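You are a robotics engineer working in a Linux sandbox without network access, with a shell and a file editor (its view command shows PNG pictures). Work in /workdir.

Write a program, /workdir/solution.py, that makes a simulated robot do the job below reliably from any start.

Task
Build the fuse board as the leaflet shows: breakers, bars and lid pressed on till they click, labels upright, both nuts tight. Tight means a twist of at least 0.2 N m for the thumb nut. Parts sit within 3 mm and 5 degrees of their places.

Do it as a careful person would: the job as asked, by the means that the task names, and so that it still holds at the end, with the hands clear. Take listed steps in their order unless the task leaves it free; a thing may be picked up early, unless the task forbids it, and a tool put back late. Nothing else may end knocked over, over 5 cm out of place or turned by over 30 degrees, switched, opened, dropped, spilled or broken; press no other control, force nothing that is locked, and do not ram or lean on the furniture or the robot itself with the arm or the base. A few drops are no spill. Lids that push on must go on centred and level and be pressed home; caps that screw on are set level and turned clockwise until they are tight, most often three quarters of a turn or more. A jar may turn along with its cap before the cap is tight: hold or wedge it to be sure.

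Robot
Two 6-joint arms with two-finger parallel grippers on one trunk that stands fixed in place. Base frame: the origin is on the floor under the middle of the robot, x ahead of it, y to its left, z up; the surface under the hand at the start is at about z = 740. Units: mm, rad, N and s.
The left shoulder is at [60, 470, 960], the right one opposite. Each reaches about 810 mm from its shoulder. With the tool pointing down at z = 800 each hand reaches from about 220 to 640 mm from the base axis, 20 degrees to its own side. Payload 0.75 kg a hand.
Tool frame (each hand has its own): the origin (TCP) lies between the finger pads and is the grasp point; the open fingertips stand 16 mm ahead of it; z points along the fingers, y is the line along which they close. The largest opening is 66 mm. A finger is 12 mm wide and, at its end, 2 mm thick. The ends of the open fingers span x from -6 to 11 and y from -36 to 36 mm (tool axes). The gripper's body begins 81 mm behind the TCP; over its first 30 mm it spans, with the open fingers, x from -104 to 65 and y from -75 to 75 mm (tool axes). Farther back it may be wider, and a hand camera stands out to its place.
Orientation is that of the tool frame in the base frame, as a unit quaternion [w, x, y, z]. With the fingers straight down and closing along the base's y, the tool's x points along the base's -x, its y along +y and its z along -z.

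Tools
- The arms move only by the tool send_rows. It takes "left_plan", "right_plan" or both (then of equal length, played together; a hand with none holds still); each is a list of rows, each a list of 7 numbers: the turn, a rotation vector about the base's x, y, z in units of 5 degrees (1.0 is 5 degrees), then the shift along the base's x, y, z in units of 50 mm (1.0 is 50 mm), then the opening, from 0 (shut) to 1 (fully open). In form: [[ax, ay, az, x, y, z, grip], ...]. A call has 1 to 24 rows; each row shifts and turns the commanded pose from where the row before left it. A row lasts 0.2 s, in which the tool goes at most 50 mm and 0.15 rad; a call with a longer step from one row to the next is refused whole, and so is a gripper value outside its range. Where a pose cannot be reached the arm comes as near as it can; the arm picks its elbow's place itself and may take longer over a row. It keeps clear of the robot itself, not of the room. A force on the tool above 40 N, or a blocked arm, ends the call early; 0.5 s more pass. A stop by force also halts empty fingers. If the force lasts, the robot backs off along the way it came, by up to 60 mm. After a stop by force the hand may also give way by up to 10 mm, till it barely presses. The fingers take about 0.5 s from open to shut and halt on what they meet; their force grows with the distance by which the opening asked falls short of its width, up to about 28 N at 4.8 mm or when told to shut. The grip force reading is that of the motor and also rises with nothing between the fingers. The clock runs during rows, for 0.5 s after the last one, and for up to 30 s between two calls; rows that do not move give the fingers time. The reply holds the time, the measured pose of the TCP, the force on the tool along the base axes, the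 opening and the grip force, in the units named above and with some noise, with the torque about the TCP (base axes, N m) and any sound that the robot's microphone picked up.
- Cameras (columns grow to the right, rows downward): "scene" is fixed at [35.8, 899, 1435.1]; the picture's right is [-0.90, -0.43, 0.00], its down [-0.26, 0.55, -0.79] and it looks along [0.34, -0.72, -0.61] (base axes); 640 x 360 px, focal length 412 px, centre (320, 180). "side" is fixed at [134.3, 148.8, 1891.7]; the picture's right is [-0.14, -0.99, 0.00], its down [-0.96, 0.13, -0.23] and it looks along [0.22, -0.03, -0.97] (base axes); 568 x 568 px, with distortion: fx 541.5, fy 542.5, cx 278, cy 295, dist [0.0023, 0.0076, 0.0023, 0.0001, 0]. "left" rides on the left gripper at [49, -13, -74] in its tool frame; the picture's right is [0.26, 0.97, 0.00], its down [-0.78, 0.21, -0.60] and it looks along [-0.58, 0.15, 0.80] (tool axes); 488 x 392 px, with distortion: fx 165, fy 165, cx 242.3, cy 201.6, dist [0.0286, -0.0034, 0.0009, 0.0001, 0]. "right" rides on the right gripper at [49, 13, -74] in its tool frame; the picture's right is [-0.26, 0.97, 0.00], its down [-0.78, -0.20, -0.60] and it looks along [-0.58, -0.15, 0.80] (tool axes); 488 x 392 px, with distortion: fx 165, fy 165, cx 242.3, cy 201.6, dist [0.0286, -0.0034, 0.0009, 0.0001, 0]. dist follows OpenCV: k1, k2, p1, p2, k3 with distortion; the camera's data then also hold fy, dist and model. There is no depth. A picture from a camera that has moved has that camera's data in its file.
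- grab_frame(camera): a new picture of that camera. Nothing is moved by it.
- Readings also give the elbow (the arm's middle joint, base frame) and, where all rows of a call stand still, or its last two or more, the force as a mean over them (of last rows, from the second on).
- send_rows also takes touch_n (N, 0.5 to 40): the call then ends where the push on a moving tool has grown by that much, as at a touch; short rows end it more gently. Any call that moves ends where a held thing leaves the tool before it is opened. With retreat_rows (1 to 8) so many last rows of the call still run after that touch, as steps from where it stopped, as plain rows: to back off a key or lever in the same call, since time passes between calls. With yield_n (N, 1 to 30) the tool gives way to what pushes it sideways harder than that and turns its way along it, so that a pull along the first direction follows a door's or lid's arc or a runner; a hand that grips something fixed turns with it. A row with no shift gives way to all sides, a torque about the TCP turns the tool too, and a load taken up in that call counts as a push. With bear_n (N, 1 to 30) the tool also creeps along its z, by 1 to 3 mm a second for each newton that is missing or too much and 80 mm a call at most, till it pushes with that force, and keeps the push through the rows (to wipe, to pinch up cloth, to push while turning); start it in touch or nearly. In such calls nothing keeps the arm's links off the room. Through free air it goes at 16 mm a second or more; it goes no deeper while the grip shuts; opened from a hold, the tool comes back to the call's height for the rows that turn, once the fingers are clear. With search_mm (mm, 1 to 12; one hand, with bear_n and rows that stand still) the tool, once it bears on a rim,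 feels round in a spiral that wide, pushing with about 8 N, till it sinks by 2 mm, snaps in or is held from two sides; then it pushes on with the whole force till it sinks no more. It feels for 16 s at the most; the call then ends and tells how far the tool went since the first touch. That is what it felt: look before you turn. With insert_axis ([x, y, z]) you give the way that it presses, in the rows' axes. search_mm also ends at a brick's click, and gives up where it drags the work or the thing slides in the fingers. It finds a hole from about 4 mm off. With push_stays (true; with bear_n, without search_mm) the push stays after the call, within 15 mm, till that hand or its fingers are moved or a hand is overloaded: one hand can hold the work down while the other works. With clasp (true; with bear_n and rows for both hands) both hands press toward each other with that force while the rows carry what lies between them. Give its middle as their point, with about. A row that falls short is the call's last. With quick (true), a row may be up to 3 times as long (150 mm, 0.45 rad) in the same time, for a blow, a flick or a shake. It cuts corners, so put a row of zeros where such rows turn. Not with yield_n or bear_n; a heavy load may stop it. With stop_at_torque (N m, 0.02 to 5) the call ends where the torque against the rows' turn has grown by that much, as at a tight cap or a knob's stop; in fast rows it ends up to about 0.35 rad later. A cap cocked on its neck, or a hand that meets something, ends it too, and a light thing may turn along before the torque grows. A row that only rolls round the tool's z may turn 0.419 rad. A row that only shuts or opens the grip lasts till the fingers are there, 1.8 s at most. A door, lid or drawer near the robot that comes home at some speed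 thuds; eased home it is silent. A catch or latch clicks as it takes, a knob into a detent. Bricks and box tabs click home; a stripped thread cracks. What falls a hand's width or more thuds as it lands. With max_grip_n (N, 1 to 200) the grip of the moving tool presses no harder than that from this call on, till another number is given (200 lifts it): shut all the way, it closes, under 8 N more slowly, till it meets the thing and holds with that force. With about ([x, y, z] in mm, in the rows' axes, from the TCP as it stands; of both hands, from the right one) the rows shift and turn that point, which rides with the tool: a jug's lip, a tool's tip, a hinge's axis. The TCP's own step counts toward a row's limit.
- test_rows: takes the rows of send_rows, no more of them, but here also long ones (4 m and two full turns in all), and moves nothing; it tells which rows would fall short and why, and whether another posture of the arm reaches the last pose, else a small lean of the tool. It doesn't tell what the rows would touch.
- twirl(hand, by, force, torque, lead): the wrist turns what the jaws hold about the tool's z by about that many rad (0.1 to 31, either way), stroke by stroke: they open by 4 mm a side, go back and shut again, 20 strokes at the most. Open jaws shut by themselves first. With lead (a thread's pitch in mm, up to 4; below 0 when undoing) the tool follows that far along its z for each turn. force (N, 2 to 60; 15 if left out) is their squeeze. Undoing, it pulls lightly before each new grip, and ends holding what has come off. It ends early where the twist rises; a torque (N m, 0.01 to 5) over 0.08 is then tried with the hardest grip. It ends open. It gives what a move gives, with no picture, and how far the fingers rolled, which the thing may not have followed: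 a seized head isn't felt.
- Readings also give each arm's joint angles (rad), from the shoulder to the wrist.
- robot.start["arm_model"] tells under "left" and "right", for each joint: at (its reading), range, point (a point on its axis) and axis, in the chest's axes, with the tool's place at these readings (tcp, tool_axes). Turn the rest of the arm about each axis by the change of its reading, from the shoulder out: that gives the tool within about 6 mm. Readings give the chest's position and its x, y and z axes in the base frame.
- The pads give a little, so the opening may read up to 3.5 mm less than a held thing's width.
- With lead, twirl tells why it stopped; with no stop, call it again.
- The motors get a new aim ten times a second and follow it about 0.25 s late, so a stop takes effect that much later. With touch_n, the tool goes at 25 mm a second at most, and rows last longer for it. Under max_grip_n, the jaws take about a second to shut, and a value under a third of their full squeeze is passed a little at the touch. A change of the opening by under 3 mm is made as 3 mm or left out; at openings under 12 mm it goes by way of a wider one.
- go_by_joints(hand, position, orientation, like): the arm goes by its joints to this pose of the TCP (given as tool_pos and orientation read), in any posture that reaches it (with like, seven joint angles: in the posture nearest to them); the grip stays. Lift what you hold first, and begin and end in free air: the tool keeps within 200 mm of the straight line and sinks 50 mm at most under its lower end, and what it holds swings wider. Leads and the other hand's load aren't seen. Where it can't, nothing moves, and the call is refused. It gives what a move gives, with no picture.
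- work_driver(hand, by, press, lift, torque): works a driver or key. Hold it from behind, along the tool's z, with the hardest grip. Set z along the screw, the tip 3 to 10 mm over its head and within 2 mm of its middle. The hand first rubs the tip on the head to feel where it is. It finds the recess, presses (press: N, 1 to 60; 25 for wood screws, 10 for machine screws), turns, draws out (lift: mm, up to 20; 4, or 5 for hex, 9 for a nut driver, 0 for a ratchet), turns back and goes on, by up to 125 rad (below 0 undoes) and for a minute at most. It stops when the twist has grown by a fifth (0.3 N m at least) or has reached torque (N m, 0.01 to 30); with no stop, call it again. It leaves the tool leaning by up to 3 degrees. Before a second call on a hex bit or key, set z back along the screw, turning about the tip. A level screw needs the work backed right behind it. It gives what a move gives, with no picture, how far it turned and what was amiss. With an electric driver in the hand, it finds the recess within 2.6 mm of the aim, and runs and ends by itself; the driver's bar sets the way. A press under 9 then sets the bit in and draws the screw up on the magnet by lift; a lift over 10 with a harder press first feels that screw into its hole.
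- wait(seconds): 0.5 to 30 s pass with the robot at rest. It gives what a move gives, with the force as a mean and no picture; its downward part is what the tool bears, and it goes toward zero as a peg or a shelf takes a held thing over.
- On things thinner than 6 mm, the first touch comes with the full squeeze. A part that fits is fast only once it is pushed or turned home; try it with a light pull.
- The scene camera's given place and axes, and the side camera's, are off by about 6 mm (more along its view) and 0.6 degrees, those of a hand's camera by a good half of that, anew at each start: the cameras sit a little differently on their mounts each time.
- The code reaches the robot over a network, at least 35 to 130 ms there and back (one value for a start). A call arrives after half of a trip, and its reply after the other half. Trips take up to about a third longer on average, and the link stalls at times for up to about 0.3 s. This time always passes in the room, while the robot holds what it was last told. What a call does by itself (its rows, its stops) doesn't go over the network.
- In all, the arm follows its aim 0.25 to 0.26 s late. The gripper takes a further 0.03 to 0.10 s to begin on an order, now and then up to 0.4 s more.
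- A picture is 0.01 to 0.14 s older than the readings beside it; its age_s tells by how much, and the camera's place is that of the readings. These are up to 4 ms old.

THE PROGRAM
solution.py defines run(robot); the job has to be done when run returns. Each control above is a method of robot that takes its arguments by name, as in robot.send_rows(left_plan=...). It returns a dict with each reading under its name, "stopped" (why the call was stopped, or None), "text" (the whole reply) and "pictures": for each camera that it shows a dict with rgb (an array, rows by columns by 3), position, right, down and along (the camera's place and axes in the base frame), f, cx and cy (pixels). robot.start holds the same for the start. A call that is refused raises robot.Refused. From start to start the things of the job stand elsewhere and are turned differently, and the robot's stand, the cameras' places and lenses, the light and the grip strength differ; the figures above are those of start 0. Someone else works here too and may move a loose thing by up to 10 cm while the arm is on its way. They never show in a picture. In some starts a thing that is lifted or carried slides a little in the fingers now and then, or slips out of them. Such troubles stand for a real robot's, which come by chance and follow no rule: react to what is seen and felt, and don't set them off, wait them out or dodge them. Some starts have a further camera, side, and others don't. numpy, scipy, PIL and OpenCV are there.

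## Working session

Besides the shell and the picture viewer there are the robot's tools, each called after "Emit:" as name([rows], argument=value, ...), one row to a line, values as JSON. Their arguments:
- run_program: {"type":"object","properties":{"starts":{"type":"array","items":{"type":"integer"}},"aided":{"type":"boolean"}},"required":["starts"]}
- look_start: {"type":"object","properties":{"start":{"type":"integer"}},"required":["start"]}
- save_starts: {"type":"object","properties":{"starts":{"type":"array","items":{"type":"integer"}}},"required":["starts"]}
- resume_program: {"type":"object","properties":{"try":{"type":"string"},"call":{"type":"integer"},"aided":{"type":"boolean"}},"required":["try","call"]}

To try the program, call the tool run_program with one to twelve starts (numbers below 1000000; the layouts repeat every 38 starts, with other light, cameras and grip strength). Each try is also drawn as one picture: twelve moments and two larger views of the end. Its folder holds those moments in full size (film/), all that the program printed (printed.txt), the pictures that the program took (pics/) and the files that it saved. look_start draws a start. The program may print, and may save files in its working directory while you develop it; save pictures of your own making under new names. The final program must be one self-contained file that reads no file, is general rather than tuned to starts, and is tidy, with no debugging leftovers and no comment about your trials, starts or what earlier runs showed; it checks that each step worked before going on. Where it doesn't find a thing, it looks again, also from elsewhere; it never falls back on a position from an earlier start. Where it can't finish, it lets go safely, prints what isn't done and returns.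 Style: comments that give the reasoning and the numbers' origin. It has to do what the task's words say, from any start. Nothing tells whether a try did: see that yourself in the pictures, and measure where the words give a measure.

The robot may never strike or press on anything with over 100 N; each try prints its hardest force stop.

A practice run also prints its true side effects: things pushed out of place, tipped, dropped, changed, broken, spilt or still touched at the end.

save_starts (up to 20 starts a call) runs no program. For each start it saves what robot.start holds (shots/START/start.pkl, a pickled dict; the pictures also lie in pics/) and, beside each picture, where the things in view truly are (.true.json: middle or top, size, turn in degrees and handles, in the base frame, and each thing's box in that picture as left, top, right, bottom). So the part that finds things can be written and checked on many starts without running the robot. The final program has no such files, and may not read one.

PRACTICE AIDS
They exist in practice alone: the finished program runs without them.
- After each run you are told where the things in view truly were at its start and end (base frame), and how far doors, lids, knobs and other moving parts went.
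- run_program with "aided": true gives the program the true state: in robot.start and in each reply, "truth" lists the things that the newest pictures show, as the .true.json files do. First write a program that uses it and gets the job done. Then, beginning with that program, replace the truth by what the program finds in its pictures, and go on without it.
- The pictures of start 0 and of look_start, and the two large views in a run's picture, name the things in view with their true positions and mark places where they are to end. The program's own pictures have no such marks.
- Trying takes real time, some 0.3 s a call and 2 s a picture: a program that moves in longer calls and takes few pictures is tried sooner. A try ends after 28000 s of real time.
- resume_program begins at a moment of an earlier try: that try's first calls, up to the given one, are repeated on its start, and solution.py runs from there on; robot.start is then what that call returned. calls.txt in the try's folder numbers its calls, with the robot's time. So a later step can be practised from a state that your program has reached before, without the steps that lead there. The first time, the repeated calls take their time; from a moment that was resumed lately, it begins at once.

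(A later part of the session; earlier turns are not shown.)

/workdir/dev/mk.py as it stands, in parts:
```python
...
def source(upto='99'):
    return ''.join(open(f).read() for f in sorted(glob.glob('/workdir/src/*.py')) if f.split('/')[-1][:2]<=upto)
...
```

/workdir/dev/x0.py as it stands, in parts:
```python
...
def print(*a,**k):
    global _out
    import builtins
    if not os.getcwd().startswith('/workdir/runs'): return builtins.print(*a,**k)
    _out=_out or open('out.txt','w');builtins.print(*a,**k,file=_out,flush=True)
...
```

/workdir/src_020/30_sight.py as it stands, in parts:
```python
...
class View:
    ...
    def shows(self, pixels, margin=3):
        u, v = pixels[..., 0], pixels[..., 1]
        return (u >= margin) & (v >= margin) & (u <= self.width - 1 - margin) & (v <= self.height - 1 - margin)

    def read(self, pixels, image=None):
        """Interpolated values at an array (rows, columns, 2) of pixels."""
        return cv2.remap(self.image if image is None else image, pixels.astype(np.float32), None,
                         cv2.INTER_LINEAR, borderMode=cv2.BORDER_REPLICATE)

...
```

```bash
cd /workdir; sed -n 1,430p src/70_job.py
```

```text
# ---------------------------------------------------------------- the job

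# By kind, in mm over the seat: where it is lined up; for each rim on its way, where it can catch on it and below
# which it is past it; and where the fingers must have room to let it go. Then whether it clicks.
Fit = collections.namedtuple('Fit', 'over rims loose clicks')
FITS = {'grommet': Fit(45, [(23, 16)], 2, False), 'comb': Fit(42, [(8.3, 6)], 6, True),
        'sleeve': Fit(75, [(53, 49)], 2, False), 'cover': Fit(45, [(13, 6.5)], 2, False),
        'nut': Fit(35, [(10.6, 9.6)], 8, False), 'lid': Fit(36, [(5.1, 8)], 2, True),
        **{kind: Fit(34, [(8.8, 6.5)], 3, True) for kind in ('neutral', 'earth')},
        **{kind: Fit(85, [(33.3, 28), (7.4, 7.4)], 2, True) for kind in MODULES}}
# A module passes its first rim this far aside, clear of its neighbour and of the comb's trough.
MODULE_ASIDE = np.array([2, -3, 0])
# And it is seated a little shy of its neighbour, which it would else shove along the rail.
MODULE_SHY = np.array([0, -0.5, 0])
# Breakers click at about 20 N, the bars, the comb and the lid at 25 N. Friction in the joints takes a third off
# these pushes, and the robot stops by itself at 40 N.
PUSHES = 12, 20, 28, 36, 44, 52
# Shut on nothing, the jaws read less than this; the thinnest hold is 7 mm.
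EMPTY = 3
# The nuts' thread: its pitch in mm, and the turns from where a nut stands on its end till it is tight.
PITCH, NUT_TURNS = 1.2, 6.1
# At full stretch the arms are too weak to click a bar in. They are strong enough if the housing is no further
# ahead than this, and either in front of the robot's middle or at least so far to one side.
NEAR_X, NEAR_Y = 530, 100
# The places on the mat at which the first pictures are aimed, then those for a further search.
SURVEY = ([('right', x, y) for x, y in ((0, -400), (-200, -400), (-200, -180), (-40, -200))]
          + [('left', x, y) for x, y in ((-70, 60), (-200, 70), (-200, 330), (0, 330))])
BEAT = np.array([(x, y, 0) for x in (-220, -70, 80) for y in (-400, -250, -90, 70, 230, 390)], float)


def way_out(T):
    """As near to straight up as the open fingers can go without brushing what is between them."""
    return unit(Z - T[:3, 1] * T[2, 1])


def head_down(view, grommet):
    """About 0 for an upright grommet, and 1 for one on its head. The core between its flanges is flush with their
    top but 3 mm short of their bottom, which shows in its outline when it is seen aslant."""
    eye, steps = place(inv(grommet.T), view.T[:3, 3]), np.arange(-4, 4, 0.1)

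    def corner(x, half, heights, out):
        return max((np.array([x, y, z]) for y in (-half, half) for z in heights), key=lambda p: unit(p - eye) @ out)

    def outline(point, out):
        """How far beyond a point the black rubber ends: at the first rise in brightness that is more than grain."""
        tones = view.read(view.project(place(grommet.T, point + np.outer(steps, out)))[None])[0].mean(1)
        rises = tones[8:] - tones[:-8]
        first = (rises > 9).argmax()
        return [steps[4 + first + rises[first:first + 10].argmax()]] if rises.max() > 9 else []

    shares = []
    for out in np.outer((1, -1), unit(np.cross(X, eye - grommet.shape.middle))):
        upright, overturned = (corner(0, 11, heights, out) for heights in ((3, 22.4), (0, 19.4)))
        apart = (unit(overturned - eye) - unit(upright - eye)) @ out * norm(upright - eye)
        flanges = [end for x in (-4.35, 4.35) for end in outline(corner(x, 14.25, (0, 22.4), out), out)]
        shares += [(end - np.median(flanges + [0])) / apart for end in outline(upright, out) if abs(apart) > 0.8]
    return min(shares, default=0)


def goes_hard(nut):
    """Three signs will do once a nut has had its turns and a twist well over the 0.2 N m that are asked for.
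    Before that, the joints' friction may feign some."""
    return nut.signs >= (15 if nut.turns < NUT_TURNS + 0.12 else 3 if nut.twist > 0.25 else 7)


def misfit(part, seat):
    """How far a part is from its seat: across and upward in mm, and in degrees."""
    shift = part.middle - place(seat.T, part.shape.middle)
    return norm(shift[:2]), shift[2], norm(gap(nearest_alike(part.kind, part.T, seat.T), seat.T)[3:]) / DEG


class Job:
    def __init__(self, robot):
        self.robot, self.scene = robot, Scene(robot.start)
        self.belief, self.housing = self.scene.belief, self.scene.housing
        self.arms = {name: Arm(robot, self.scene, name) for name in self.scene.hands}
        self.parked, self.in_hand, self.chances, self.listening = set(), None, 0, False

    @property
    def sky(self):
        """The room for long moves: above all that may stand on the table."""
        return Room(self.scene.hazards + [Thing('clutter', np.eye(4))])

    @property
    def clicked(self):
        """Whether the click that is listened for has been heard."""
        return self.listening and any(arm.clicks for arm in self.arms.values())

    def listen(self, listening):
        self.listening = listening
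        for arm in self.arms.values():
            arm.clicks = 0

    # ------------------------------------------------------------ moving about

    def park(self, arm):
        if arm.name not in self.parked:
            arm.travel(self.scene.base.T @ pose(DOWN, (300, -450 * arm.tool.side, 1030)), self.sky, OPEN)
            self.parked.add(arm.name)

    def use(self, name):
        """An arm to work with, once the other is out of its way."""
        self.park(self.arms['left' if name == 'right' else 'right'])
        self.parked.discard(name)
        return self.arms[name]

    # ------------------------------------------------------------ looking

    def view_from(self, point, sight, charge, name=None):
        """Takes a hand, the named one if it can, to where a point lies at sight in its frame. Returns its arm."""
        planner = Planner(self.scene)
        wanted = [other == name if name else other not in self.parked for other in planner.names]
        name, T = planner.pointing(point, sight, OPEN, charge - np.c_[wanted] * (20 if name else 2))
        arm = self.use(name)
        arm.travel(T, self.sky, OPEN)
        return arm

    def view_of(self, point, heading, name=None):
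        """A view from 180 mm above, with the camera facing about that way."""
        return self.view_from(point, Z * 180, 3 * ATTITUDES[:, :2, 0] @ (np.cos(heading), np.sin(heading)), name)

    def view_aslant(self, point, name=None):
        """A close view between the open fingers, about 50 degrees off the vertical."""
        sight = np.array([-35, 0, 55])
        return self.view_from(point, sight, 25 * np.abs(ATTITUDES[:, 2] @ unit(sight) + 0.65), name)

    def survey(self):
        scene, shots, evidence = self.scene, [], []
        for name, arm in self.arms.items():
            scene.see(arm.hand, self.robot.start['pictures'][name])
            arm.sync()
        for name, x, y in SURVEY:
            arm = self.view_of(np.array([x, y, 0]), 0, name)
            picture = self.robot.grab_frame(camera=arm.name)['pictures'][arm.name]
            scene.see(arm.hand, picture)
            shots.append((arm.hand, arm.tool.q, picture))
        # The first pictures are fitted once more with all that the later ones taught about the arms.
        for hand, q, picture in shots:
            hand.tool.q = q
            view = scene.see(hand, picture).view
            view.freeze()
            evidence.append(Evidence(view))
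        for arm in self.arms.values():
            arm.note(arm.reply)
        scene.surveyed = True
        Search(scene, evidence).find(scene.parts)
        self.seek(scene.parts, np.array([80, -330, 0]), 3, evidence)

    def seek(self, parts, near, views, evidence=()):
        """Looks for lost parts from ever new places, beginning near a point."""
        evidence, near = list(evidence), np.zeros(3) if near is None else near * (1, 1, 0)
        places = [near, near] + 2 * list(BEAT[np.argsort(norm(BEAT - near, axis=1))])
        for k, point in enumerate(places[:views]):
            if all(part.local is not None for part in parts):
                return
            try:
                view = self.view_of(point, 2.4 * k + dice.normal(0, 0.3)).look().view
            except Trouble:
                continue
            view.freeze()
            evidence.append(Evidence(view))
            if len(evidence) > 1:
                Search(self.scene, evidence[-4:], fallen=True).find(self.scene.lost)

    def retrieve(self, part):
        """Seeks a lost part where it was last seen, then where it may have been taken for another, then all over."""
        self.seek([part], part.last, 2)
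        for other in self.scene.loose:
            if part.local is None and other.local is not None and TELLTALE[other.kind] == TELLTALE[part.kind]:
                with contextlib.suppress(Trouble):
                    self.revisit(other)
                self.seek([other], other.last, 2)
        self.seek([part], part.last, 2 + 2 * len(BEAT))

    def search(self, view, unknown):
        """A search in one view for some parts, with all other things in their places."""
        search = Search(self.scene, [Evidence(view)], fallen=True)
        search.explain([thing for thing in self.scene.things if thing not in unknown])
        return search

    def look(self, arm):
        """Takes a picture. Parts that are lost, or have gone from their places, are sought in it."""
        edges = arm.look()
        doubtful = [part for part in self.scene.loose if part is not self.in_hand
                    and edges.agreement(part)[1] < 0.25 * edges.agreement(part)[0] - 5]
        if doubtful or self.scene.lost:
            search = self.search(edges.view, doubtful)
            for part in doubtful:
                if search.judge(part)[0] < -CLEAR_GAIN:
                    part.lose()
            search.find(self.scene.lost, (0.55,))
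        return edges

    def confirm(self, part, edges, *guesses):
        """Seeks a part in a picture: where it is thought to be, then at some other poses, then all over."""
        search = self.search(edges.view, [part])
        if part.local is None:
            return search.find([part])
        T, before = part.T, self.belief.memory()
        share, (gain, area, _, _) = edge_share(part, edges.agreement(part)), search.judge(part)
        plausible = gain > 0 and (search.likeliest(part) == T).all()
        # A nut's paint tells little of how it lies, and its round outline fits half of its edges any way up.
        if part.kind == 'nut' and share < 0.75 and gain > -CLEAR_GAIN:
            if search.take(part, [T, *guesses, *search.tumbled(part)], 0.55):
                return
            self.belief.recall(before)
        if plausible and share > 0.5:
            return
        # With its paint there but few of its edges, it stays where it is unless it fits clearly better elsewhere.
        least = share + 0.08 if plausible and gain > 0.25 * area and share > 0.25 else 0
        part.lose()
        if not any(search.judge(Thing(part.kind, guess))[0] > 0 and search.take(part, [guess], max(least, 0.45))
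                   for guess in (T, *guesses)):
            search.find([part], sorted({max(bar, least) for bar in BARS}, reverse=True))
        if least and part.local is None:
            self.belief.recall(before)

    def revisit(self, part):
        """Goes to look at a part. Tells whether it is where it was thought to be."""
        T = part.T
        self.belief.loosen(part, spreads(2, 3))
        self.confirm(part, self.look(self.view_of(part.middle, dice.uniform(0, 7))))
        return part.local is not None and norm(gap(T, nearest_alike(part.kind, part.T, T)) / spreads(4, 8)) < 1

    def check_hold(self, arm):
        """Looks how the part lies in the fingers. That it has slid far is believed only if it fits clearly better."""
        part, belief = arm.hand.held, self.belief
        if arm.hand.opening < EMPTY:
            raise Trouble(f'the {part.kind} is no longer in the hand')
        belief.loosen(part, spreads((0.7, 0.2, 0.7), (0.6, 1.2, 0.6)), PADS)
        edges = self.look(arm)
        (shown, matched), before = edges.agreement(part), belief.memory()
        if matched < 0.6 * shown:
            belief.loosen(part, spreads((5, 1.5, 5), (3, 9, 3)), PADS)
            belief.seek(edges.view, self.scene.things, [part], 0.8)
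            shown, again = belief.fit([edges.view], self.scene.things, [part])[0].agreement(part)
            if again < max(1.5 * matched + 5, 0.45 * shown):
                belief.recall(before)
        return edges.view

    def touched(self, arm):
        """A push bends the arm in ways that its readings don't tell. The mat can slide, and the housing on it."""
        self.belief.loosen(arm.tool, np.repeat([0, 0.003], 6))
        self.belief.loosen(self.scene.base, spreads((0.4, 0.4, 0), (0, 0, 0.04)))
        self.belief.loosen(self.housing, spreads((0.3, 0.3, 0), (0, 0, 0.1)))

    # ------------------------------------------------------------ picking and placing

    def grip(self, arm, thing, grasp, width, room, shut=0):
        """Comes down from above to a grasp on a thing, which is so wide there, and shuts the jaws."""
        T = thing.T @ grasp
        # The spare room is shared between the fingers' insides and outsides, where the thing's own teeth may be.
        extras = (0, 2, 4, 7, 10)[:1 + room.leeway(T[None], np.array([min(width + PLAY, OPEN)]))[0]]
        extra = max(e for e in extras if not e or clear_of(thing.shape, grasp[None], width + PLAY + 2 * e)[0])
        opening, height = width + PLAY + extra, (arm.tool.T - T)[:3, 3] @ way_out(T)
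        arm.line(shifted(T, way_out(T) * 0.75 * height), speed=10, opening=opening)
        blocked = arm.settle(T) > 4.5
        if not blocked:
            arm.jaws(shut)
        # The pads give by up to 3.5 mm.
        if blocked or not -5 < arm.hand.opening - width < 3:
            self.withdraw(arm, opening, room)
            raise Trouble('the fingers missed their hold')

    def withdraw(self, arm, opening, room):
        """Jaws that have shut on nothing stay shut: opened in a hole, they would wedge themselves and lift it."""
        if arm.hand.opening > EMPTY:
            arm.jaws(opening)
        arm.line(arm.above(arm.tool.T, room, HOVER, way_out(arm.tool.T)), speed=16)

    def pick(self, leg):
        arm, part = self.use(leg.hand), leg.part
        part.local = leg.start
        # Unless this leg works, another grasp is liked better next time.
        part.failed.append((leg.hand, leg.grasp))
        T = part.T @ leg.grasp
        arm.travel(arm.above(T, Planner(self.scene, part).room, HOVER, way_out(T)), self.sky, OPEN)
        self.belief.loosen(part, spreads((2, 2, 0), (0, 0, 3)))
        self.confirm(part, self.look(arm))
        if part.local is not None:
            part.local = nearest_alike(part.kind, part.T, leg.start)
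        if part.local is None or (np.abs(gap(T, part.T @ leg.grasp)) > spreads(10, 12)).any():
            raise Trouble(f'the {part.kind} is not where it was')
        room = Planner(self.scene, part).room
        self.grip(arm, part, leg.grasp, leg.width, room)
        # The jaws bring the part to their middle and square to the pads; along them it stays as it lay.
        planned, axis = leg.grasp @ pose(p=PADS), leg.grasp[:3, 1]
        shift, turn = gap(planned, inv(part.T) @ arm.tool.T @ pose(p=PADS)).reshape(2, 3)
        part.local = pose(p=PADS) @ inv(nudged(planned, np.r_[shift - axis * (axis @ shift), axis * (axis @ turn)]))
        part.parent, arm.hand.held = arm.tool, part
        self.belief.admit(part, spreads((0.8, 0.4, 0.8), (0.6, 1, 0.6)), PADS)
        return arm, room

    def release(self, arm, room, spare):
        part = arm.hand.held
        with contextlib.suppress(Stop):
            arm.press(arm.tool.T, 0, rows=2, rest=0)
        part.local, part.parent, arm.hand.held = part.T, self.scene.bench, None
        self.belief.admit(part, spreads(1.5, 3))
        self.withdraw(arm, arm.hand.opening + spare, room)

    def put(self, arm, spot, room):
        part = arm.hand.held
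        arm.travel(arm.above(spot @ inv(part.local), room, 25), self.sky)
        self.check_hold(arm)
        if Planner(self.scene, part).room.headroom(place(spot, part.shape.skin), 0, 0) < -3:
            raise Trouble(f'the place for the {part.kind} is taken')
        arm.line(*shifted(spot, np.outer((15, -1.5), Z)) @ inv(part.local), speed=9, touch=True)
        if part.middle[2] - place(spot, part.shape.middle)[2] > 5:
            raise Trouble(f'something is under the {part.kind}')
        self.release(arm, room, PLAY + 4)
        part.local = room.settle(part.shape, SET_DOWN.get(part.kind, UPRIGHT), part.T[None])[0]
        self.belief.admit(part, RESTING)

    def carry(self, leg):
        """Takes a part to another place on the mat."""
        before, self.in_hand = self.in_hand, leg.part
        try:
            arm, room = self.pick(leg)
            self.put(arm, leg.goal, room)
            leg.part.failed.pop()
        finally:
            self.in_hand = before

    def set_aside(self, parts, point):
        """Takes the first of some parts that can be moved away from a point. Tells whether there was one."""
        for part in parts:
            try:
                leg = Planner(self.scene, part).leg_aside(point)
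            except Trouble:
                continue
            self.carry(leg)
            return True
        return False

    def recover(self):
        """Frees the hands: a part that has fallen counts as lost, one that is still held is put down.
        If it has turned in the fingers, they may have room only when it is let go a little above the mat."""
        for h, arm in enumerate(self.arms.values()):
            for height in (0, 0, 4, 8, 12):
                part = arm.hand.held
                if part is None or self.clicked:
                    break
                with contextlib.suppress(Trouble):
                    arm.jaws(0)
                    if arm.hand.opening < EMPTY:
                        part.lose()
                        arm.hand.held = None
                        break
                    planner, so_far = Planner(self.scene, part), np.where(np.arange(2) == h, 0, np.inf)[:, None]
                    grasp, width = inv(part.local)[None], np.array([arm.hand.opening])
                    self.put(arm, planner.any_spot(grasp, width, so_far, part.middle, height)[2], planner.room)
            self.let_go(arm)

    def let_go(self, arm):
        """Lowers a part that could not be put down properly onto whatever is under it, and opens the hand."""
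        part = arm.hand.held
        if part:
            room = Planner(self.scene, part).room
            height = room.headroom(place(part.T, part.shape.skin), 0, 0)
            with contextlib.suppress(Trouble):
                arm.line(shifted(arm.tool.T, -Z * max(height, 0)), speed=9, touch=True)
            with contextlib.suppress(Trouble):
                self.release(arm, room, PLAY + 2)

    def make_room(self, part, seat):
        """Moves a loose part that keeps the fingers from this one or from its seat, or else just the nearest."""
        if not self.revisit(part):
            raise Trouble(f'the {part.kind} is not where it was')
        planner, fit = Planner(self.scene, part), FITS[part.kind]
        seats = shifted(seat.T, Z * fit.loose) @ ways_round(part.kind)
        poses, rise = (planner.starts(), HOVER) if planner.can_hold(seats, fit.over) else (seats, fit.over)
        point, freeing = place(poses[0], part.shape.middle), []
        others = sorted((other for other in self.scene.loose if other is not part),
                        key=lambda other: other.shape.outside(place(inv(other.T), point)[None])[0])[:5]
        for other in others:
            T, other.local = other.local, None
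            freeing += [other] * int(Planner(self.scene, part).can_hold(poses, rise))
            other.local = T
        if not self.set_aside(freeing + others * (poses is not seats), point):
            raise Trouble(f'no hand can bring the {part.kind} to its seat')

    # ------------------------------------------------------------ sliding the mat

    def way_to(self, goal):
        """The level shift that takes the mat's origin to a place given in the base frame."""
        return place(self.scene.base.T, goal) * (1, 1, 0)

    def drag(self, arm, handle, grasp, goal):
        """Drags the mat by a thing on it, with a look after each step. The soft joints have to be led by a pull,
        which grows till the mat follows, at 15 to 20 N. A push downward keeps the housing between its stops."""
        base, way, pull = self.scene.base, unit(self.way_to(goal)), 8
        # The housing has about 3 mm of play between its stops.
        self.belief.loosen(self.housing, spreads((2, 2, 0), (0, 0, 0.3)))
        for _ in range(24):
            left, start = self.way_to(goal), arm.tool.T
            if left @ way < 8 or norm(left) < 14 or pull > 40:
                return
            step = unit(left) * min(norm(left), 15)
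            try:
                arm.line(shifted(handle.T @ grasp, step), speed=5, force=unit(step) * pull - Z * 9, touch=True)
            finally:
                moved = (arm.tool.T - start)[:3, 3] * (1, 1, 0)
                base.local = shifted(base.local, -moved)
                self.belief.loosen(base, spreads((0.3, 0.3, 0), (0, 0, 0.05)) * (norm(moved) + 3), handle.middle)
                self.touched(arm)
                arm.look()
            pull += 4 * ((left - self.way_to(goal)) @ unit(step) < 0.5 * norm(step))

    def slide(self, handle, goal):
        """Takes hold of a thing that is fast on the mat, and slides the mat; what is beside it stays behind.
        Tells whether a hand could set about it."""
        scene, planner = self.scene, Planner(self.scene)
        cost, name, grasp, width = Planner(scene, handle).haul(self.way_to(goal))
        if not np.isfinite(cost):
            return False
        arm, T = self.use(name), handle.T @ grasp
        arm.travel(arm.above(T, planner.room, HOVER, way_out(T)), self.sky, OPEN)
        self.look(arm)
        self.grip(arm, handle, grasp, width, planner.room)
        staying = [scene.table, scene.leaflet] + scene.beside_mat
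        for thing in staying:
            thing.fix_to(scene.base)
        try:
            self.drag(arm, handle, grasp, goal)
            arm.press(arm.tool.T, 0, rest=0)
        finally:
            for thing in staying:
```

```bash
cd /workdir; sed -n 430,843p src/70_job.py
```

```text
            for thing in staying:
                thing.fix_to(scene.bench)
            self.withdraw(arm, width + PLAY + 2, Planner(scene).room)
        self.belief.loosen(self.housing, spreads((1, 1, 0), (0, 0, 0.4)))
        self.look(arm)
        for part in staying[2:]:
            if part.local is not None:
                self.revisit(part)
        return True

    def move_mat(self, handle, goal):
        """Brings the mat to within 20 mm of a place. What it could push off the table's edge is first put on it."""
        scene, sought = self.scene, []
        for _ in range(16):
            if norm(self.way_to(goal)) < 20:
                return
            unknown = [part for part in scene.lost if part not in sought and self.way_to(goal)[0] < -10]
            at_edge = [part for part in scene.beside_mat if part.middle[0] < MAT[0][0] + 30 and len(part.failed) < 4]
            try:
                if unknown:
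                    sought.append(unknown[0])
                    self.retrieve(unknown[0])
                elif not self.set_aside(at_edge, self.housing.middle) and not self.slide(handle, goal):
                    return
            except Trouble as trouble:
                print(f'mat: {trouble}')
                self.recover()

    # ------------------------------------------------------------ seating

    def push(self, arm, T, forces=PUSHES):
        """Presses down at T, ever harder, till it clicks, the hand has slid past it or the arm can do no more."""
        self.touched(arm)
        for force in forces:
            height = (arm.tool.T - T)[2, 3]
            if self.clicked or height < -4 or arm.load > 33 or arm.aim[1] >= SHOULDER_END:
                break
            arm.press(shifted(T, Z * height), force)

    def insert(self, arm, seat, room):
        """Brings the held part into its seat, rim by rim, and lets it go."""
        part = arm.hand.held
        fit, module, lid = FITS[part.kind], part.kind in MODULES, part.kind == 'lid'

        def off():
            return (part.T - seat.T)[:3, 3]

        def at(height, shift=0):
            # To turn the wrist for an error that moves no corner by 0.6 mm would do more harm than good.
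            near = norm(gap(part.T, seat.T)[3:]) * part.shape.radius < 0.6
            return pose((part if near else seat).T[:3, :3], seat.T[:3, 3] + Z * height + shift) @ inv(part.local)

        def check():
            view = self.check_hold(arm)
            T, body = at(fit.loose), RADII > 10
            if not arm.reaches(T) or room.headroom(place(T, balls_at(arm.hand.opening)[body]), RADII[body] - 3, 0) < 0:
                raise Trouble(f'the {part.kind} has turned in the fingers')
            # The bar rises each time, so that a misleading background can't have a grommet turned over for ever.
            if part.kind == 'grommet' and head_down(view, part) > 0.45 + 0.2 * part.upsets:
                part.local, part.upsets = part.local @ overturned('grommet'), part.upsets + 1
                raise Trouble('the grommet is upside down')

        def line_up():
            """Comes over the seat, as high as the arm reaches. Returns where the way down begins."""
            aside = MODULE_ASIDE * module
            height = next((h for h in range(fit.over, int(fit.rims[0][0]) + 18, -4) if arm.reaches(at(h, 1.5 * aside))),
                          fit.rims[0][0] + 18)
            arm.travel(at(height, 1.5 * aside), self.sky)
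            check()
            return at(height - 8, aside)

        def dip(start, entry, shift):
            arm.line(start, at(entry + 10, shift), speed=12)
            check()
            arm.line(at(entry + 5, shift), speed=4)
            if norm((off() - shift)[:2]) > 1.1:
                arm.line(at(entry + 3, shift), speed=4)
            arm.line(at(entry + 1, shift), at(max(entry - 10, 2 if module else -1), shift), speed=4, touch=True)

        def sink():
            """The rest of the way from below the last rim. Tells whether the part may be let go."""
            if off()[2] > 9 and not module:
                arm.line(at(off()[2] - 4), at(-1), speed=6, touch=True)
            if module and not -1.5 < off()[1] < 2.5:
                return False
            # The comb is held off its middle, so it is pressed in later, as is what overloaded the arm before.
            if fit.clicks and part.kind != 'comb' and off()[2] < 10 and not overloaded:
                # The lid clicks at once when it is over the window's rim; on top of that, no push helps.
                self.push(arm, at(0, lead), PUSHES[:3] if lid else PUSHES)
            elif off()[2] > 2:
                arm.press(shifted(at(0), Z * off()[2]), 5)
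            # A module that goes down without a click has slid out of its slot, and would slide so again.
            if module and not self.clicked and off()[2] < 1.5 and abs(off()[1]) > 1.2:
                lead[1] -= 0.6 * off()[1]
                return False
            if part.shape.radius > 25 and not self.clicked:
                # With one end caught, a long part turns in the fingers, which then go down as if it were in.
                self.touched(arm)
                check()
            highest = 3.2 + 0.3 * misses if lid else 6.5 if module else max(fit.loose + 1.5, 5)
            return off()[2] < highest and norm(gap(part.T, seat.T)[3:5]) * part.shape.radius < 2.5

        # The arm is too soft to slide a part about on a rim, so one that catches is lifted and tried again.
        rims, aim, lead, misses, overloaded = [], np.zeros(3), np.zeros(3), 0, False
        while not self.clicked:
            if misses > 13:
                raise Trouble(f'the {part.kind} does not go into its seat')
            try:
                if rims:
                    start = shifted(arm.tool.T, Z * max(rims[0][0] + 8 - off()[2], 1))
                else:
                    rims, start = list(fit.rims), line_up()
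                (entry, inside), shift = rims[0], aim + MODULE_ASIDE * (len(rims) > 1)
                dip(start, entry, shift)
                # Heights are known only to a millimetre or two, so the bound gives a little with every miss.
                if off()[2] < inside + 0.2 * misses:
                    if len(rims) > 1:
                        rims, aim = rims[1:], np.zeros(3)
                        continue
                    if sink():
                        break
                # A caught part slides a little. The next try starts half that way back, and further out on a spiral.
                spiral = spin(2, 2.4 * misses) @ X * 0.45 * np.sqrt(misses + 1)
                aim, misses = spiral + np.clip(shift - off(), -3, 3) * (0.5, 0.5, 0), misses + 1
                # It may also have turned between the pads, and has so for sure if it stands well over the rim.
                misses += 3 * (off()[2] > entry + 5)
                self.belief.loosen(part, spreads(0, (0, 100 / part.shape.radius, 0)), PADS)
            except Stop:
                rims, misses, overloaded = [], misses + 5, True
            self.touched(arm)
        self.release(arm, room, PLAY + 1)

    def thumb(self, part):
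        """Presses a part that lies in its seat with the shut fingertips. Returns the arm that did it."""
        top = (4, 0, NOSE_TOP) if part.kind in MODULES else (0, 0, 2 * part.shape.middle[2])
        planner = Planner(self.scene)
        name, T = planner.pointing(place(part.T, top) + Z * 5, FINGERTIP, 0, 0, rise=30, pushing=2)
        arm, grasp = self.use(name), inv(part.T) @ shifted(T, -Z * 5)
        arm.travel(arm.above(T, planner.room, 20), self.sky, 0)
        self.look(arm)
        with contextlib.suppress(Stop):
            arm.line(shifted(part.T @ grasp, Z * 12), part.T @ grasp, speed=7, touch=True)
            self.push(arm, shifted(part.T @ grasp, -Z * 5), PUSHES if FITS[part.kind].clicks else PUSHES[:1])
            arm.press(arm.tool.T, 0, rows=2, rest=0)
        arm.line(arm.above(arm.tool.T, planner.room, HOVER), speed=16)
        self.belief.loosen(part, spreads((0.5, 0.5, 3), 2))
        return arm

    def shove(self, module):
        """Slides a module along the rail toward its place, and presses it there if it hasn't clicked by then.
        One that is latched after all only tilts, so it is moved by 2.5 mm at most."""
        planner = Planner(self.scene, module)
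        name, grasp, width = planner.nose_hold()
        arm = self.use(name)
        arm.travel(arm.above(module.T @ grasp, planner.room, 25, way_out(module.T @ grasp)), self.sky, OPEN)
        self.look(arm)
        # Should the jaws miss the nose, they stop short of the lever.
        self.grip(arm, module, grasp, width, planner.room, width - 9)
        self.listen(True)
        try:
            way = Y * np.clip((module.seat.T - module.T)[1, 3], -2.5, 2.5)
            T = shifted(arm.tool.T, way)
            arm.line(T, speed=2, force=3 * unit(way), touch=True)
            self.push(arm, T, PUSHES[:3])
            arm.press(arm.tool.T, 0, rows=2, rest=0)
        finally:
            self.withdraw(arm, width + PLAY + 1, planner.room)

    def realign(self):
        """A module that is shoved 2 mm along the rail pops out of its catch. Those that are furthest off are
        slid back, one by one, till it is heard to snap in again."""
        for k in range(4):
            modules = [part for part in self.scene.built if part.kind in MODULES and part.shoves < 2]
            if not (self.scene.popped and modules):
                break
            try:
                for module in modules:
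                    self.belief.loosen(module, spreads((0, 1, 0), 0))
                self.look(self.view_of(place(self.housing.T, Z * NOSE_TOP), np.pi * k))
                module = max(modules, key=lambda part: abs((part.T - part.seat.T)[1, 3]) - part.shoves)
                module.shoves += 1
                self.shove(module)
            except Trouble as trouble:
                print(f'rail: {trouble}')
        self.listen(False)

    def look_into(self, part, seat):
        """Looks aslant whether a part that is missed is in its seat after all: from above, its top may glare."""
        view = self.look(self.view_aslant(place(seat.T, part.shape.middle))).view
        search, before = self.search(view, [part]), self.belief.memory()
        T = shifted(seat.T, Z * FITS[part.kind].loose)
        gain, area, _, _ = search.judge(Thing(part.kind, T))
        if gain < max(0.25 * area, CLEAR_GAIN) or not search.take(part, [T], 0.5):
            self.belief.recall(before)

    def lies_in(self, arm, part, seat):
        """Looks whether a part that was let go is over its seat and below the rim."""
        fit, nut, left_at = FITS[part.kind], part.kind == 'nut', misfit(part, seat)[1]
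        guesses = [shifted(seat.T, Z * fit.loose)] + [seat.T @ overturned('nut')] * nut
        self.confirm(part, self.look(self.view_aslant(part.middle, arm.name) if nut else arm), *guesses)
        if part.local is None or misfit(part, seat)[0] > 10:
            self.look_into(part, seat)
        if part.local is None:
            raise Trouble(f'the {part.kind} is not to be seen at its seat')
        if nut and misfit(part, seat)[1] < 1.5:
            # Only on its head does a nut slide all the way down the stud.
            part.local = guesses[1]
        elif not nut and max(left_at, misfit(part, seat)[1]) > 1:
            # A picture from above tells little of heights.
            self.belief.loosen(part, spreads((0, 0, 1.5), 0))
            self.look(self.view_aslant(part.middle, arm.name))
        across, up, turn = misfit(part, seat)
        return across < 4.5 and turn < 14 and up < fit.rims[-1][1] + 1.5

    def wring(self, arm, nut, poses, pause):
        """Turns a nut through some poses, 5 degrees apart, and counts the signs running that it is tight: a twist
        of 0.12 N m more than on the free nut, one of 0.24 more, and pads that roll aside. Returns the new ones."""
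        start, signs = place(arm.tool.T, PADS), nut.signs
        # A tight nut may roll out of the pads, which ends the move.
        nut.signs += 1
        # A push helps the thread to catch, and later keeps the hand from lifting the housing.
        force, speed = -Z * (4 if nut.turns < 1.5 else 2.5), 44 if poses[0, 2, 2] < -0.99 else 34
        arm.follow(arm.tool.joints(poses), speed, pause, opening=0, force=force, touch=True)
        if abs(arm.hand.opening - NUT_WIDTH) > 3:
            raise Trouble('the fingers have lost the nut')
        twist, rolled = arm.twist - np.median(nut.torques), norm((place(arm.tool.T, PADS) - start)[:2]) > 3
        new = sum(map(int, (twist > 0.12, twist > 0.24, rolled and not pause)))
        # Near the end, a turn without a sign only shows that the pads have slipped.
        nut.signs = signs + new if new or signs > 1 and nut.turns > NUT_TURNS - 0.2 else 0
        nut.torques.append(arm.twist)
        nut.local = shifted(nut.local, -Z * PITCH * len(poses) / 72 * (nut.turns < NUT_TURNS))
        nut.turns += len(poses) / 72
        return new

    def bout(self, arm, nut, stroke):
        """Turns a nut by about two turns, stroke by stroke, or till it goes hard."""
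        begun = nut.turns
        while True:
            poses = stroke()
            late = nut.signs or nut.turns + len(poses) / 72 > NUT_TURNS - 0.5
            if late:
                arm.jaws(0)
                if abs(arm.hand.opening - NUT_WIDTH) > 3:
                    raise Trouble('the fingers missed the nut')
            # Near the end it goes by 25 degrees at a time, and after each sign the fingers take a fresh hold.
            for piece in np.array_split(np.arange(1, len(poses)), (len(poses) - 1) // 5 if late else 1):
                if self.wring(arm, nut, poses[piece], 0 if late else 2):
                    break
            if goes_hard(nut) or nut.turns > begun + 1.9:
                return
            arm.follow(arm.tool.joints(stroke()[piece[-1]::-1]), 44, pause=2, rest=0, opening=NUT_OPENING)

    def screw(self, nut, seat):
        """Turns a nut down on its stud, with a look before each bout. Tells whether it is tight."""
        planner = Planner(self.scene, nut)
        name, poses = planner.strokes(seat.T)
        arm, poses = self.use(name), inv(seat.T) @ poses

        def stroke():
            return shifted(seat.T @ poses, Z * np.clip(misfit(nut, seat)[1], 0, 8))

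        while not goes_hard(nut) and nut.turns < NUT_TURNS + 1.5:
            arm.travel(arm.above(stroke()[0], planner.room, 25), self.sky, NUT_OPENING)
            self.touched(arm)
            self.belief.loosen(nut, spreads((0.3, 0.3, 0.3), 0))
            self.look(arm)
            arm.line(shifted(stroke()[0], Z * 15), speed=12)
            try:
                if all(arm.settle(stroke()[0]) > 8 for _ in range(2)):
                    arm.in_step = False
                    raise Trouble('the hand has not come down to the nut')
                self.bout(arm, nut, stroke)
            finally:
                self.withdraw(arm, NUT_OPENING, planner.room)
        hard, nut.signs = goes_hard(nut), 0
        if hard and nut.turns > NUT_TURNS - 0.7:
            return True
        # The count and the twist disagree, so its height decides. If it stays down however far the hand turns,
        # then weak pads slip on it.
        self.belief.loosen(nut, spreads((0, 0, 4), 0))
        self.look(self.view_aslant(nut.middle, name))
        up = misfit(nut, seat)[1]
        nut.turns, nut.downs = NUT_TURNS - max(up, 0) / PITCH, nut.downs + (up < 1.5)
        if up > 6 and not hard:
            # It has not caught the thread.
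            nut.local, nut.parent, nut.turns = nut.T, self.scene.bench, None
            self.belief.admit(nut, spreads(2, 3))
        return up < 1.5 and (hard or nut.downs > 1)

    def still_on(self, nut):
        """Looks whether a nut that has given trouble is still on its stud."""
        if self.search(self.look(self.view_aslant(nut.middle)).view, [nut]).judge(nut)[0] < -CLEAR_GAIN:
            nut.lose()
            nut.parent, nut.turns = self.scene.bench, None
        return nut.turns is not None

    def finish(self, arm, part, seat):
        """Checks a part that was let go at its seat, and does what is left to do. Tells whether it is home."""
        for presses in range(3):
            if self.clicked or not self.lies_in(arm, part, seat):
                return self.clicked
            across, up, turn = misfit(part, seat)
            if part.kind == 'nut':
                # From now on it is only turned: to pull at it would lift the housing.
                part.local, part.parent, part.turns = shifted(seat.local, Z * 7.5), self.housing, 0
                self.belief.admit(part, spreads((0.3, 0.3, 1), 0.5))
                return self.screw(part, seat)
            down = up < (1.8 if part.kind == 'grommet' else 2.5) and turn < min(5, 3 / part.shape.radius / DEG)
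            if down and not FITS[part.kind].clicks:
                return True
            # What a press has not helped is taken out again. The cover is open where the thumb would press.
            if presses == (2 if FITS[part.kind].clicks and not down else 1) or part.kind in ('cover', 'sleeve'):
                break
            arm = self.thumb(part)
        if part.kind == 'grommet' and 1.8 < up < 5:
            # Its groove is 3 mm deep, so it stands on its head.
            part.local = part.T @ overturned('grommet')
        return False

    # ------------------------------------------------------------ the steps

    def plan(self, parts, seat):
        fit = FITS[parts[0].kind]
        for skews in SKEWS:
            leg = min((Planner(self.scene, part).first_leg(shifted(seat.T, Z * fit.loose), fit.over, fit.clicks, skews)
                       for part in parts), key=lambda leg: leg.cost)
            if np.isfinite(leg.cost):
                break
        return leg

    def candidates(self, kind, seat):
        """The part that was begun with, or else all of its kind that aren't built in; sought if none is known."""
        parts = [self.in_hand] if self.in_hand else [p for p in self.scene.parts if p.kind == kind and p.seat is None]
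        if self.chances and parts[0].local is None:
            # It may have dropped into its seat.
            self.look_into(parts[0], seat)
        if all(part.local is None for part in parts):
            self.retrieve(parts[0])
        return [part for part in parts if part.local is not None]

    def advance(self, parts, seat):
        """Takes one of some like parts one leg further. Tells whether it is then home."""
        if parts[0].turns is not None:
            return self.still_on(parts[0]) and self.screw(parts[0], seat)
        if self.chances and misfit(parts[0], seat)[0] < 10:
            # It was left at its seat when something went wrong, and may only need a press.
            chances, self.chances = self.chances, self.chances - 1
            home = self.finish(self.view_of(parts[0].middle, chances * 2), parts[0], seat)
            self.chances = 0
            return home
        leg = self.plan(parts, seat)
        if not np.isfinite(leg.cost):
            self.make_room(leg.part, seat)
            return False
        part = self.in_hand = leg.part
        if not leg.last:
            self.carry(leg)
            return False
        arm, room = self.pick(leg)
        seat = Frame(nearest_alike(part.kind, seat.local, inv(self.housing.T) @ leg.goal), self.housing)
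        self.chances = 2
        self.insert(arm, Frame(shifted(seat.local, MODULE_SHY * (part.kind in MODULES)), self.housing), room)
        home, self.chances = self.finish(arm, part, seat), 0
        return home

    def mount(self, kind, seat):
        """One step of the leaflet. Tells whether it is done."""
        self.in_hand, self.chances = None, 0
        self.listen(FITS[kind].clicks)
        for _ in range(16):
            try:
                parts = self.candidates(kind, seat)
                if not parts:
                    print(f'No {kind} is to be seen.')
                    break
                home = self.advance(parts, seat)
            except Trouble as trouble:
                print(f'{kind}: {trouble}')
                self.recover()
                home = self.clicked
            if home:
                part = self.in_hand
                part.local, part.parent, part.seat = seat.local, self.housing, seat
                self.belief.admit(part, spreads((0.5, 1, 0.5), 0.5))
                print(f'The {kind} {part.report(self.clicked)}.')
                return True
        return False

    def build(self):
        left, scene = list(SEATS), self.scene
        try:
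            self.survey()
            x, y, z = home = inv(scene.base.T)[:3, 3]
            aside = 0 if abs(y) < NEAR_Y / 4 else np.sign(y) * max(abs(y), NEAR_Y)
            self.move_mat(self.housing, np.array([min(x, NEAR_X), aside, z]))
            while left and self.mount(left[0][0], Frame(left[0][1], self.housing)):
                left.pop(0)
                if left:
                    self.realign()
            self.listen(False)
            # The mat goes back where it was, by a fin of the cover if that is on.
            self.move_mat(next((thing for thing in scene.built if thing.kind == 'cover'), self.housing), home)
        except Trouble as trouble:
            print(trouble)
        for arm in self.arms.values():
            self.let_go(arm)
            with contextlib.suppress(Trouble):
                self.park(arm)
        faults = [kind for kind, _ in left] + ['a part has popped out of its catch'] * scene.popped
        print('Not done: ' + ', '.join(faults) if faults else 'The fuse board is built.')


def run(robot):
    Job(robot).build()
```

```bash
cd /workdir; python3 - <<'E'
p='src/10_base.py'
s=open(p).read()
doc='''"""Builds the fuse board as its leaflet shows.

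The arms' readings are some millimetres and degrees off, so every part is placed by sight: the edges of a shape model
of each thing are fitted to the hand cameras' pictures, and one Kalman filter holds the poses of all things together
with the errors of both arms. A planner picks the hand and the grasp, and sets a part down for a new grasp where no
single one will do. The parts go in in the leaflet's order. Each step is checked before the next begins: by its
click, by a look, or by the twist on a nut. Lengths are in mm; the shapes are the parts' own measures.
"""
'''
if not s.startswith('"""'):
    open(p,'w').write(doc+s)
E
grep -n "trials" src/*.py; (cd dev; ONLY="grommet" timeout 200 ../py mock.py 0 0 180; tail -20 /tmp/mock0/out.txt)
```

```text
src/47_find.py:198:    def trials(self, kind, count):
src/47_find.py:236:        poses = self.trials(kind, 2000 // (len(self.evidence) + 1) + 400)
36 The grommet is seen in its seat.
65 The grommet is seen in its seat.
93 The grommet is seen in its seat.
94 The fuse board is built.
94 end t 90 wall 50 wait 17 pics 24
  77  pick grommet left cost 10 at [-90.7 180.8  11.2] tilt 0 w 13 pad [ 0.   0.  13.5] lean 0 > 0 to [-85.3 -70.1   7. ] True
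  79    look l fixed 0.84 hand [-0. -0.  0.] grommet 69/78 moved [ 0.4 -0.  -0. ][0. 0. 0.] 
  80     line err [ 0.1 -0.1  0.1] 
  81     line err [ 0.  0. -0.] 
  82     holds 12.399999999999947 0
  84    look l fixed 0.89 hand [0.1 0.  0.2] grommet 56/64 moved [ 0.3 -0.1  0.3][-0.  -0.1 -0.2]  part [ 0.1 -0.2 45.3][-0.1 -0.1 -0.2]
  84     hold [ 0.1 -0.1 -0.1][0.1 0.  0.2]  shade -0.00
  85     line err [-0. -0.  0.]  part [-0. -0. 33.][-0.1 -0.1 -0.2]
  86    look l fixed 0.89 hand [0. 0. 0.] grommet 59/65 moved [0. 0. 0.][ 0.  -0.1 -0. ]  part [ 0.  -0.  33.1][-0.1 -0.1 -0.2]
  86     hold [ 0. -0. -0.][ 0.1 -0.   0. ]  shade -0.06
  87     line err [0. 0. 0.]  part [ 0.  0. 28.][-0.1 -0.1 -0.2]
  88     line err [ 0. -0.  0.]  part [-0.  0. 13.][-0.1 -0.2 -0.2]
  89     line err [ 0.  -0.   1.2]  part [-0.  -0.   0.2][-0.1 -0.2 -0.2]
  92     line err [-0.1 -0.1  0. ] 
  92   inserted False
  93    look l fixed 0.88 hand [-0. -0. -0.] grommet 63/77 moved [ 0.1 -0.2  0.5][1.1 0.5 0.3] 
  93   lies_in True [ 0.1 -0.2  0.7][1.  0.4 0.1]
  93 !! The grommet is seen in its seat.
  94 !! The fuse board is built.
  94 !! end t 90 wall 50 wait 17 pics 24
```

```bash
cd /workdir; grep -n "scatter" src/*.py dev/*.py | head; sed -n 195,203p src/47_find.py; sed -i 's/def trials(/def scatter(/; s/self\.trials(/self.scatter(/' src/47_find.py; grep -n "\.trials" dev/*.py | head -3; cp solution.py dev/stub.py; ./py -c "import sys;sys.path[:0]=['dev'];import mk;open('solution.py','w').write(mk.source())"; ./py -c "import solution; print('ok', solution.run)"; wc solution.py; grep -n "open(\|import \|/workdir" solution.py; awk 'length>120' solution.py | wc -l; python3 -m pyflakes solution.py 2>&1 | head; cp -r src src_021
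```

```text
    def judge(self, thing):
        return sum(np.array(e.judge(thing)) for e in self.evidence)

    def trials(self, kind, count):
        """Resting poses that put a spot of the kind's telltale paint on a pixel of that paint."""
        shape, poses = SHAPES[kind], [np.zeros((0, 4, 4))]
        marks = shape.spots[shape.tints == COLOUR[TELLTALE[kind]]]
        for e in self.evidence:
            rays, grounds = e.seeds(TELLTALE[kind], count)
ok <function run at 0x7f26f01b7b00>
  2770  19241 149805 solution.py
9:import collections
10:import contextlib
11:import functools
12:import itertools
13:import re
15:import cv2
16:import numpy as np
17:from scipy.spatial import ConvexHull
18:from scipy.spatial.transform import Rotation
0
python3.13: No module named pyflakes
```

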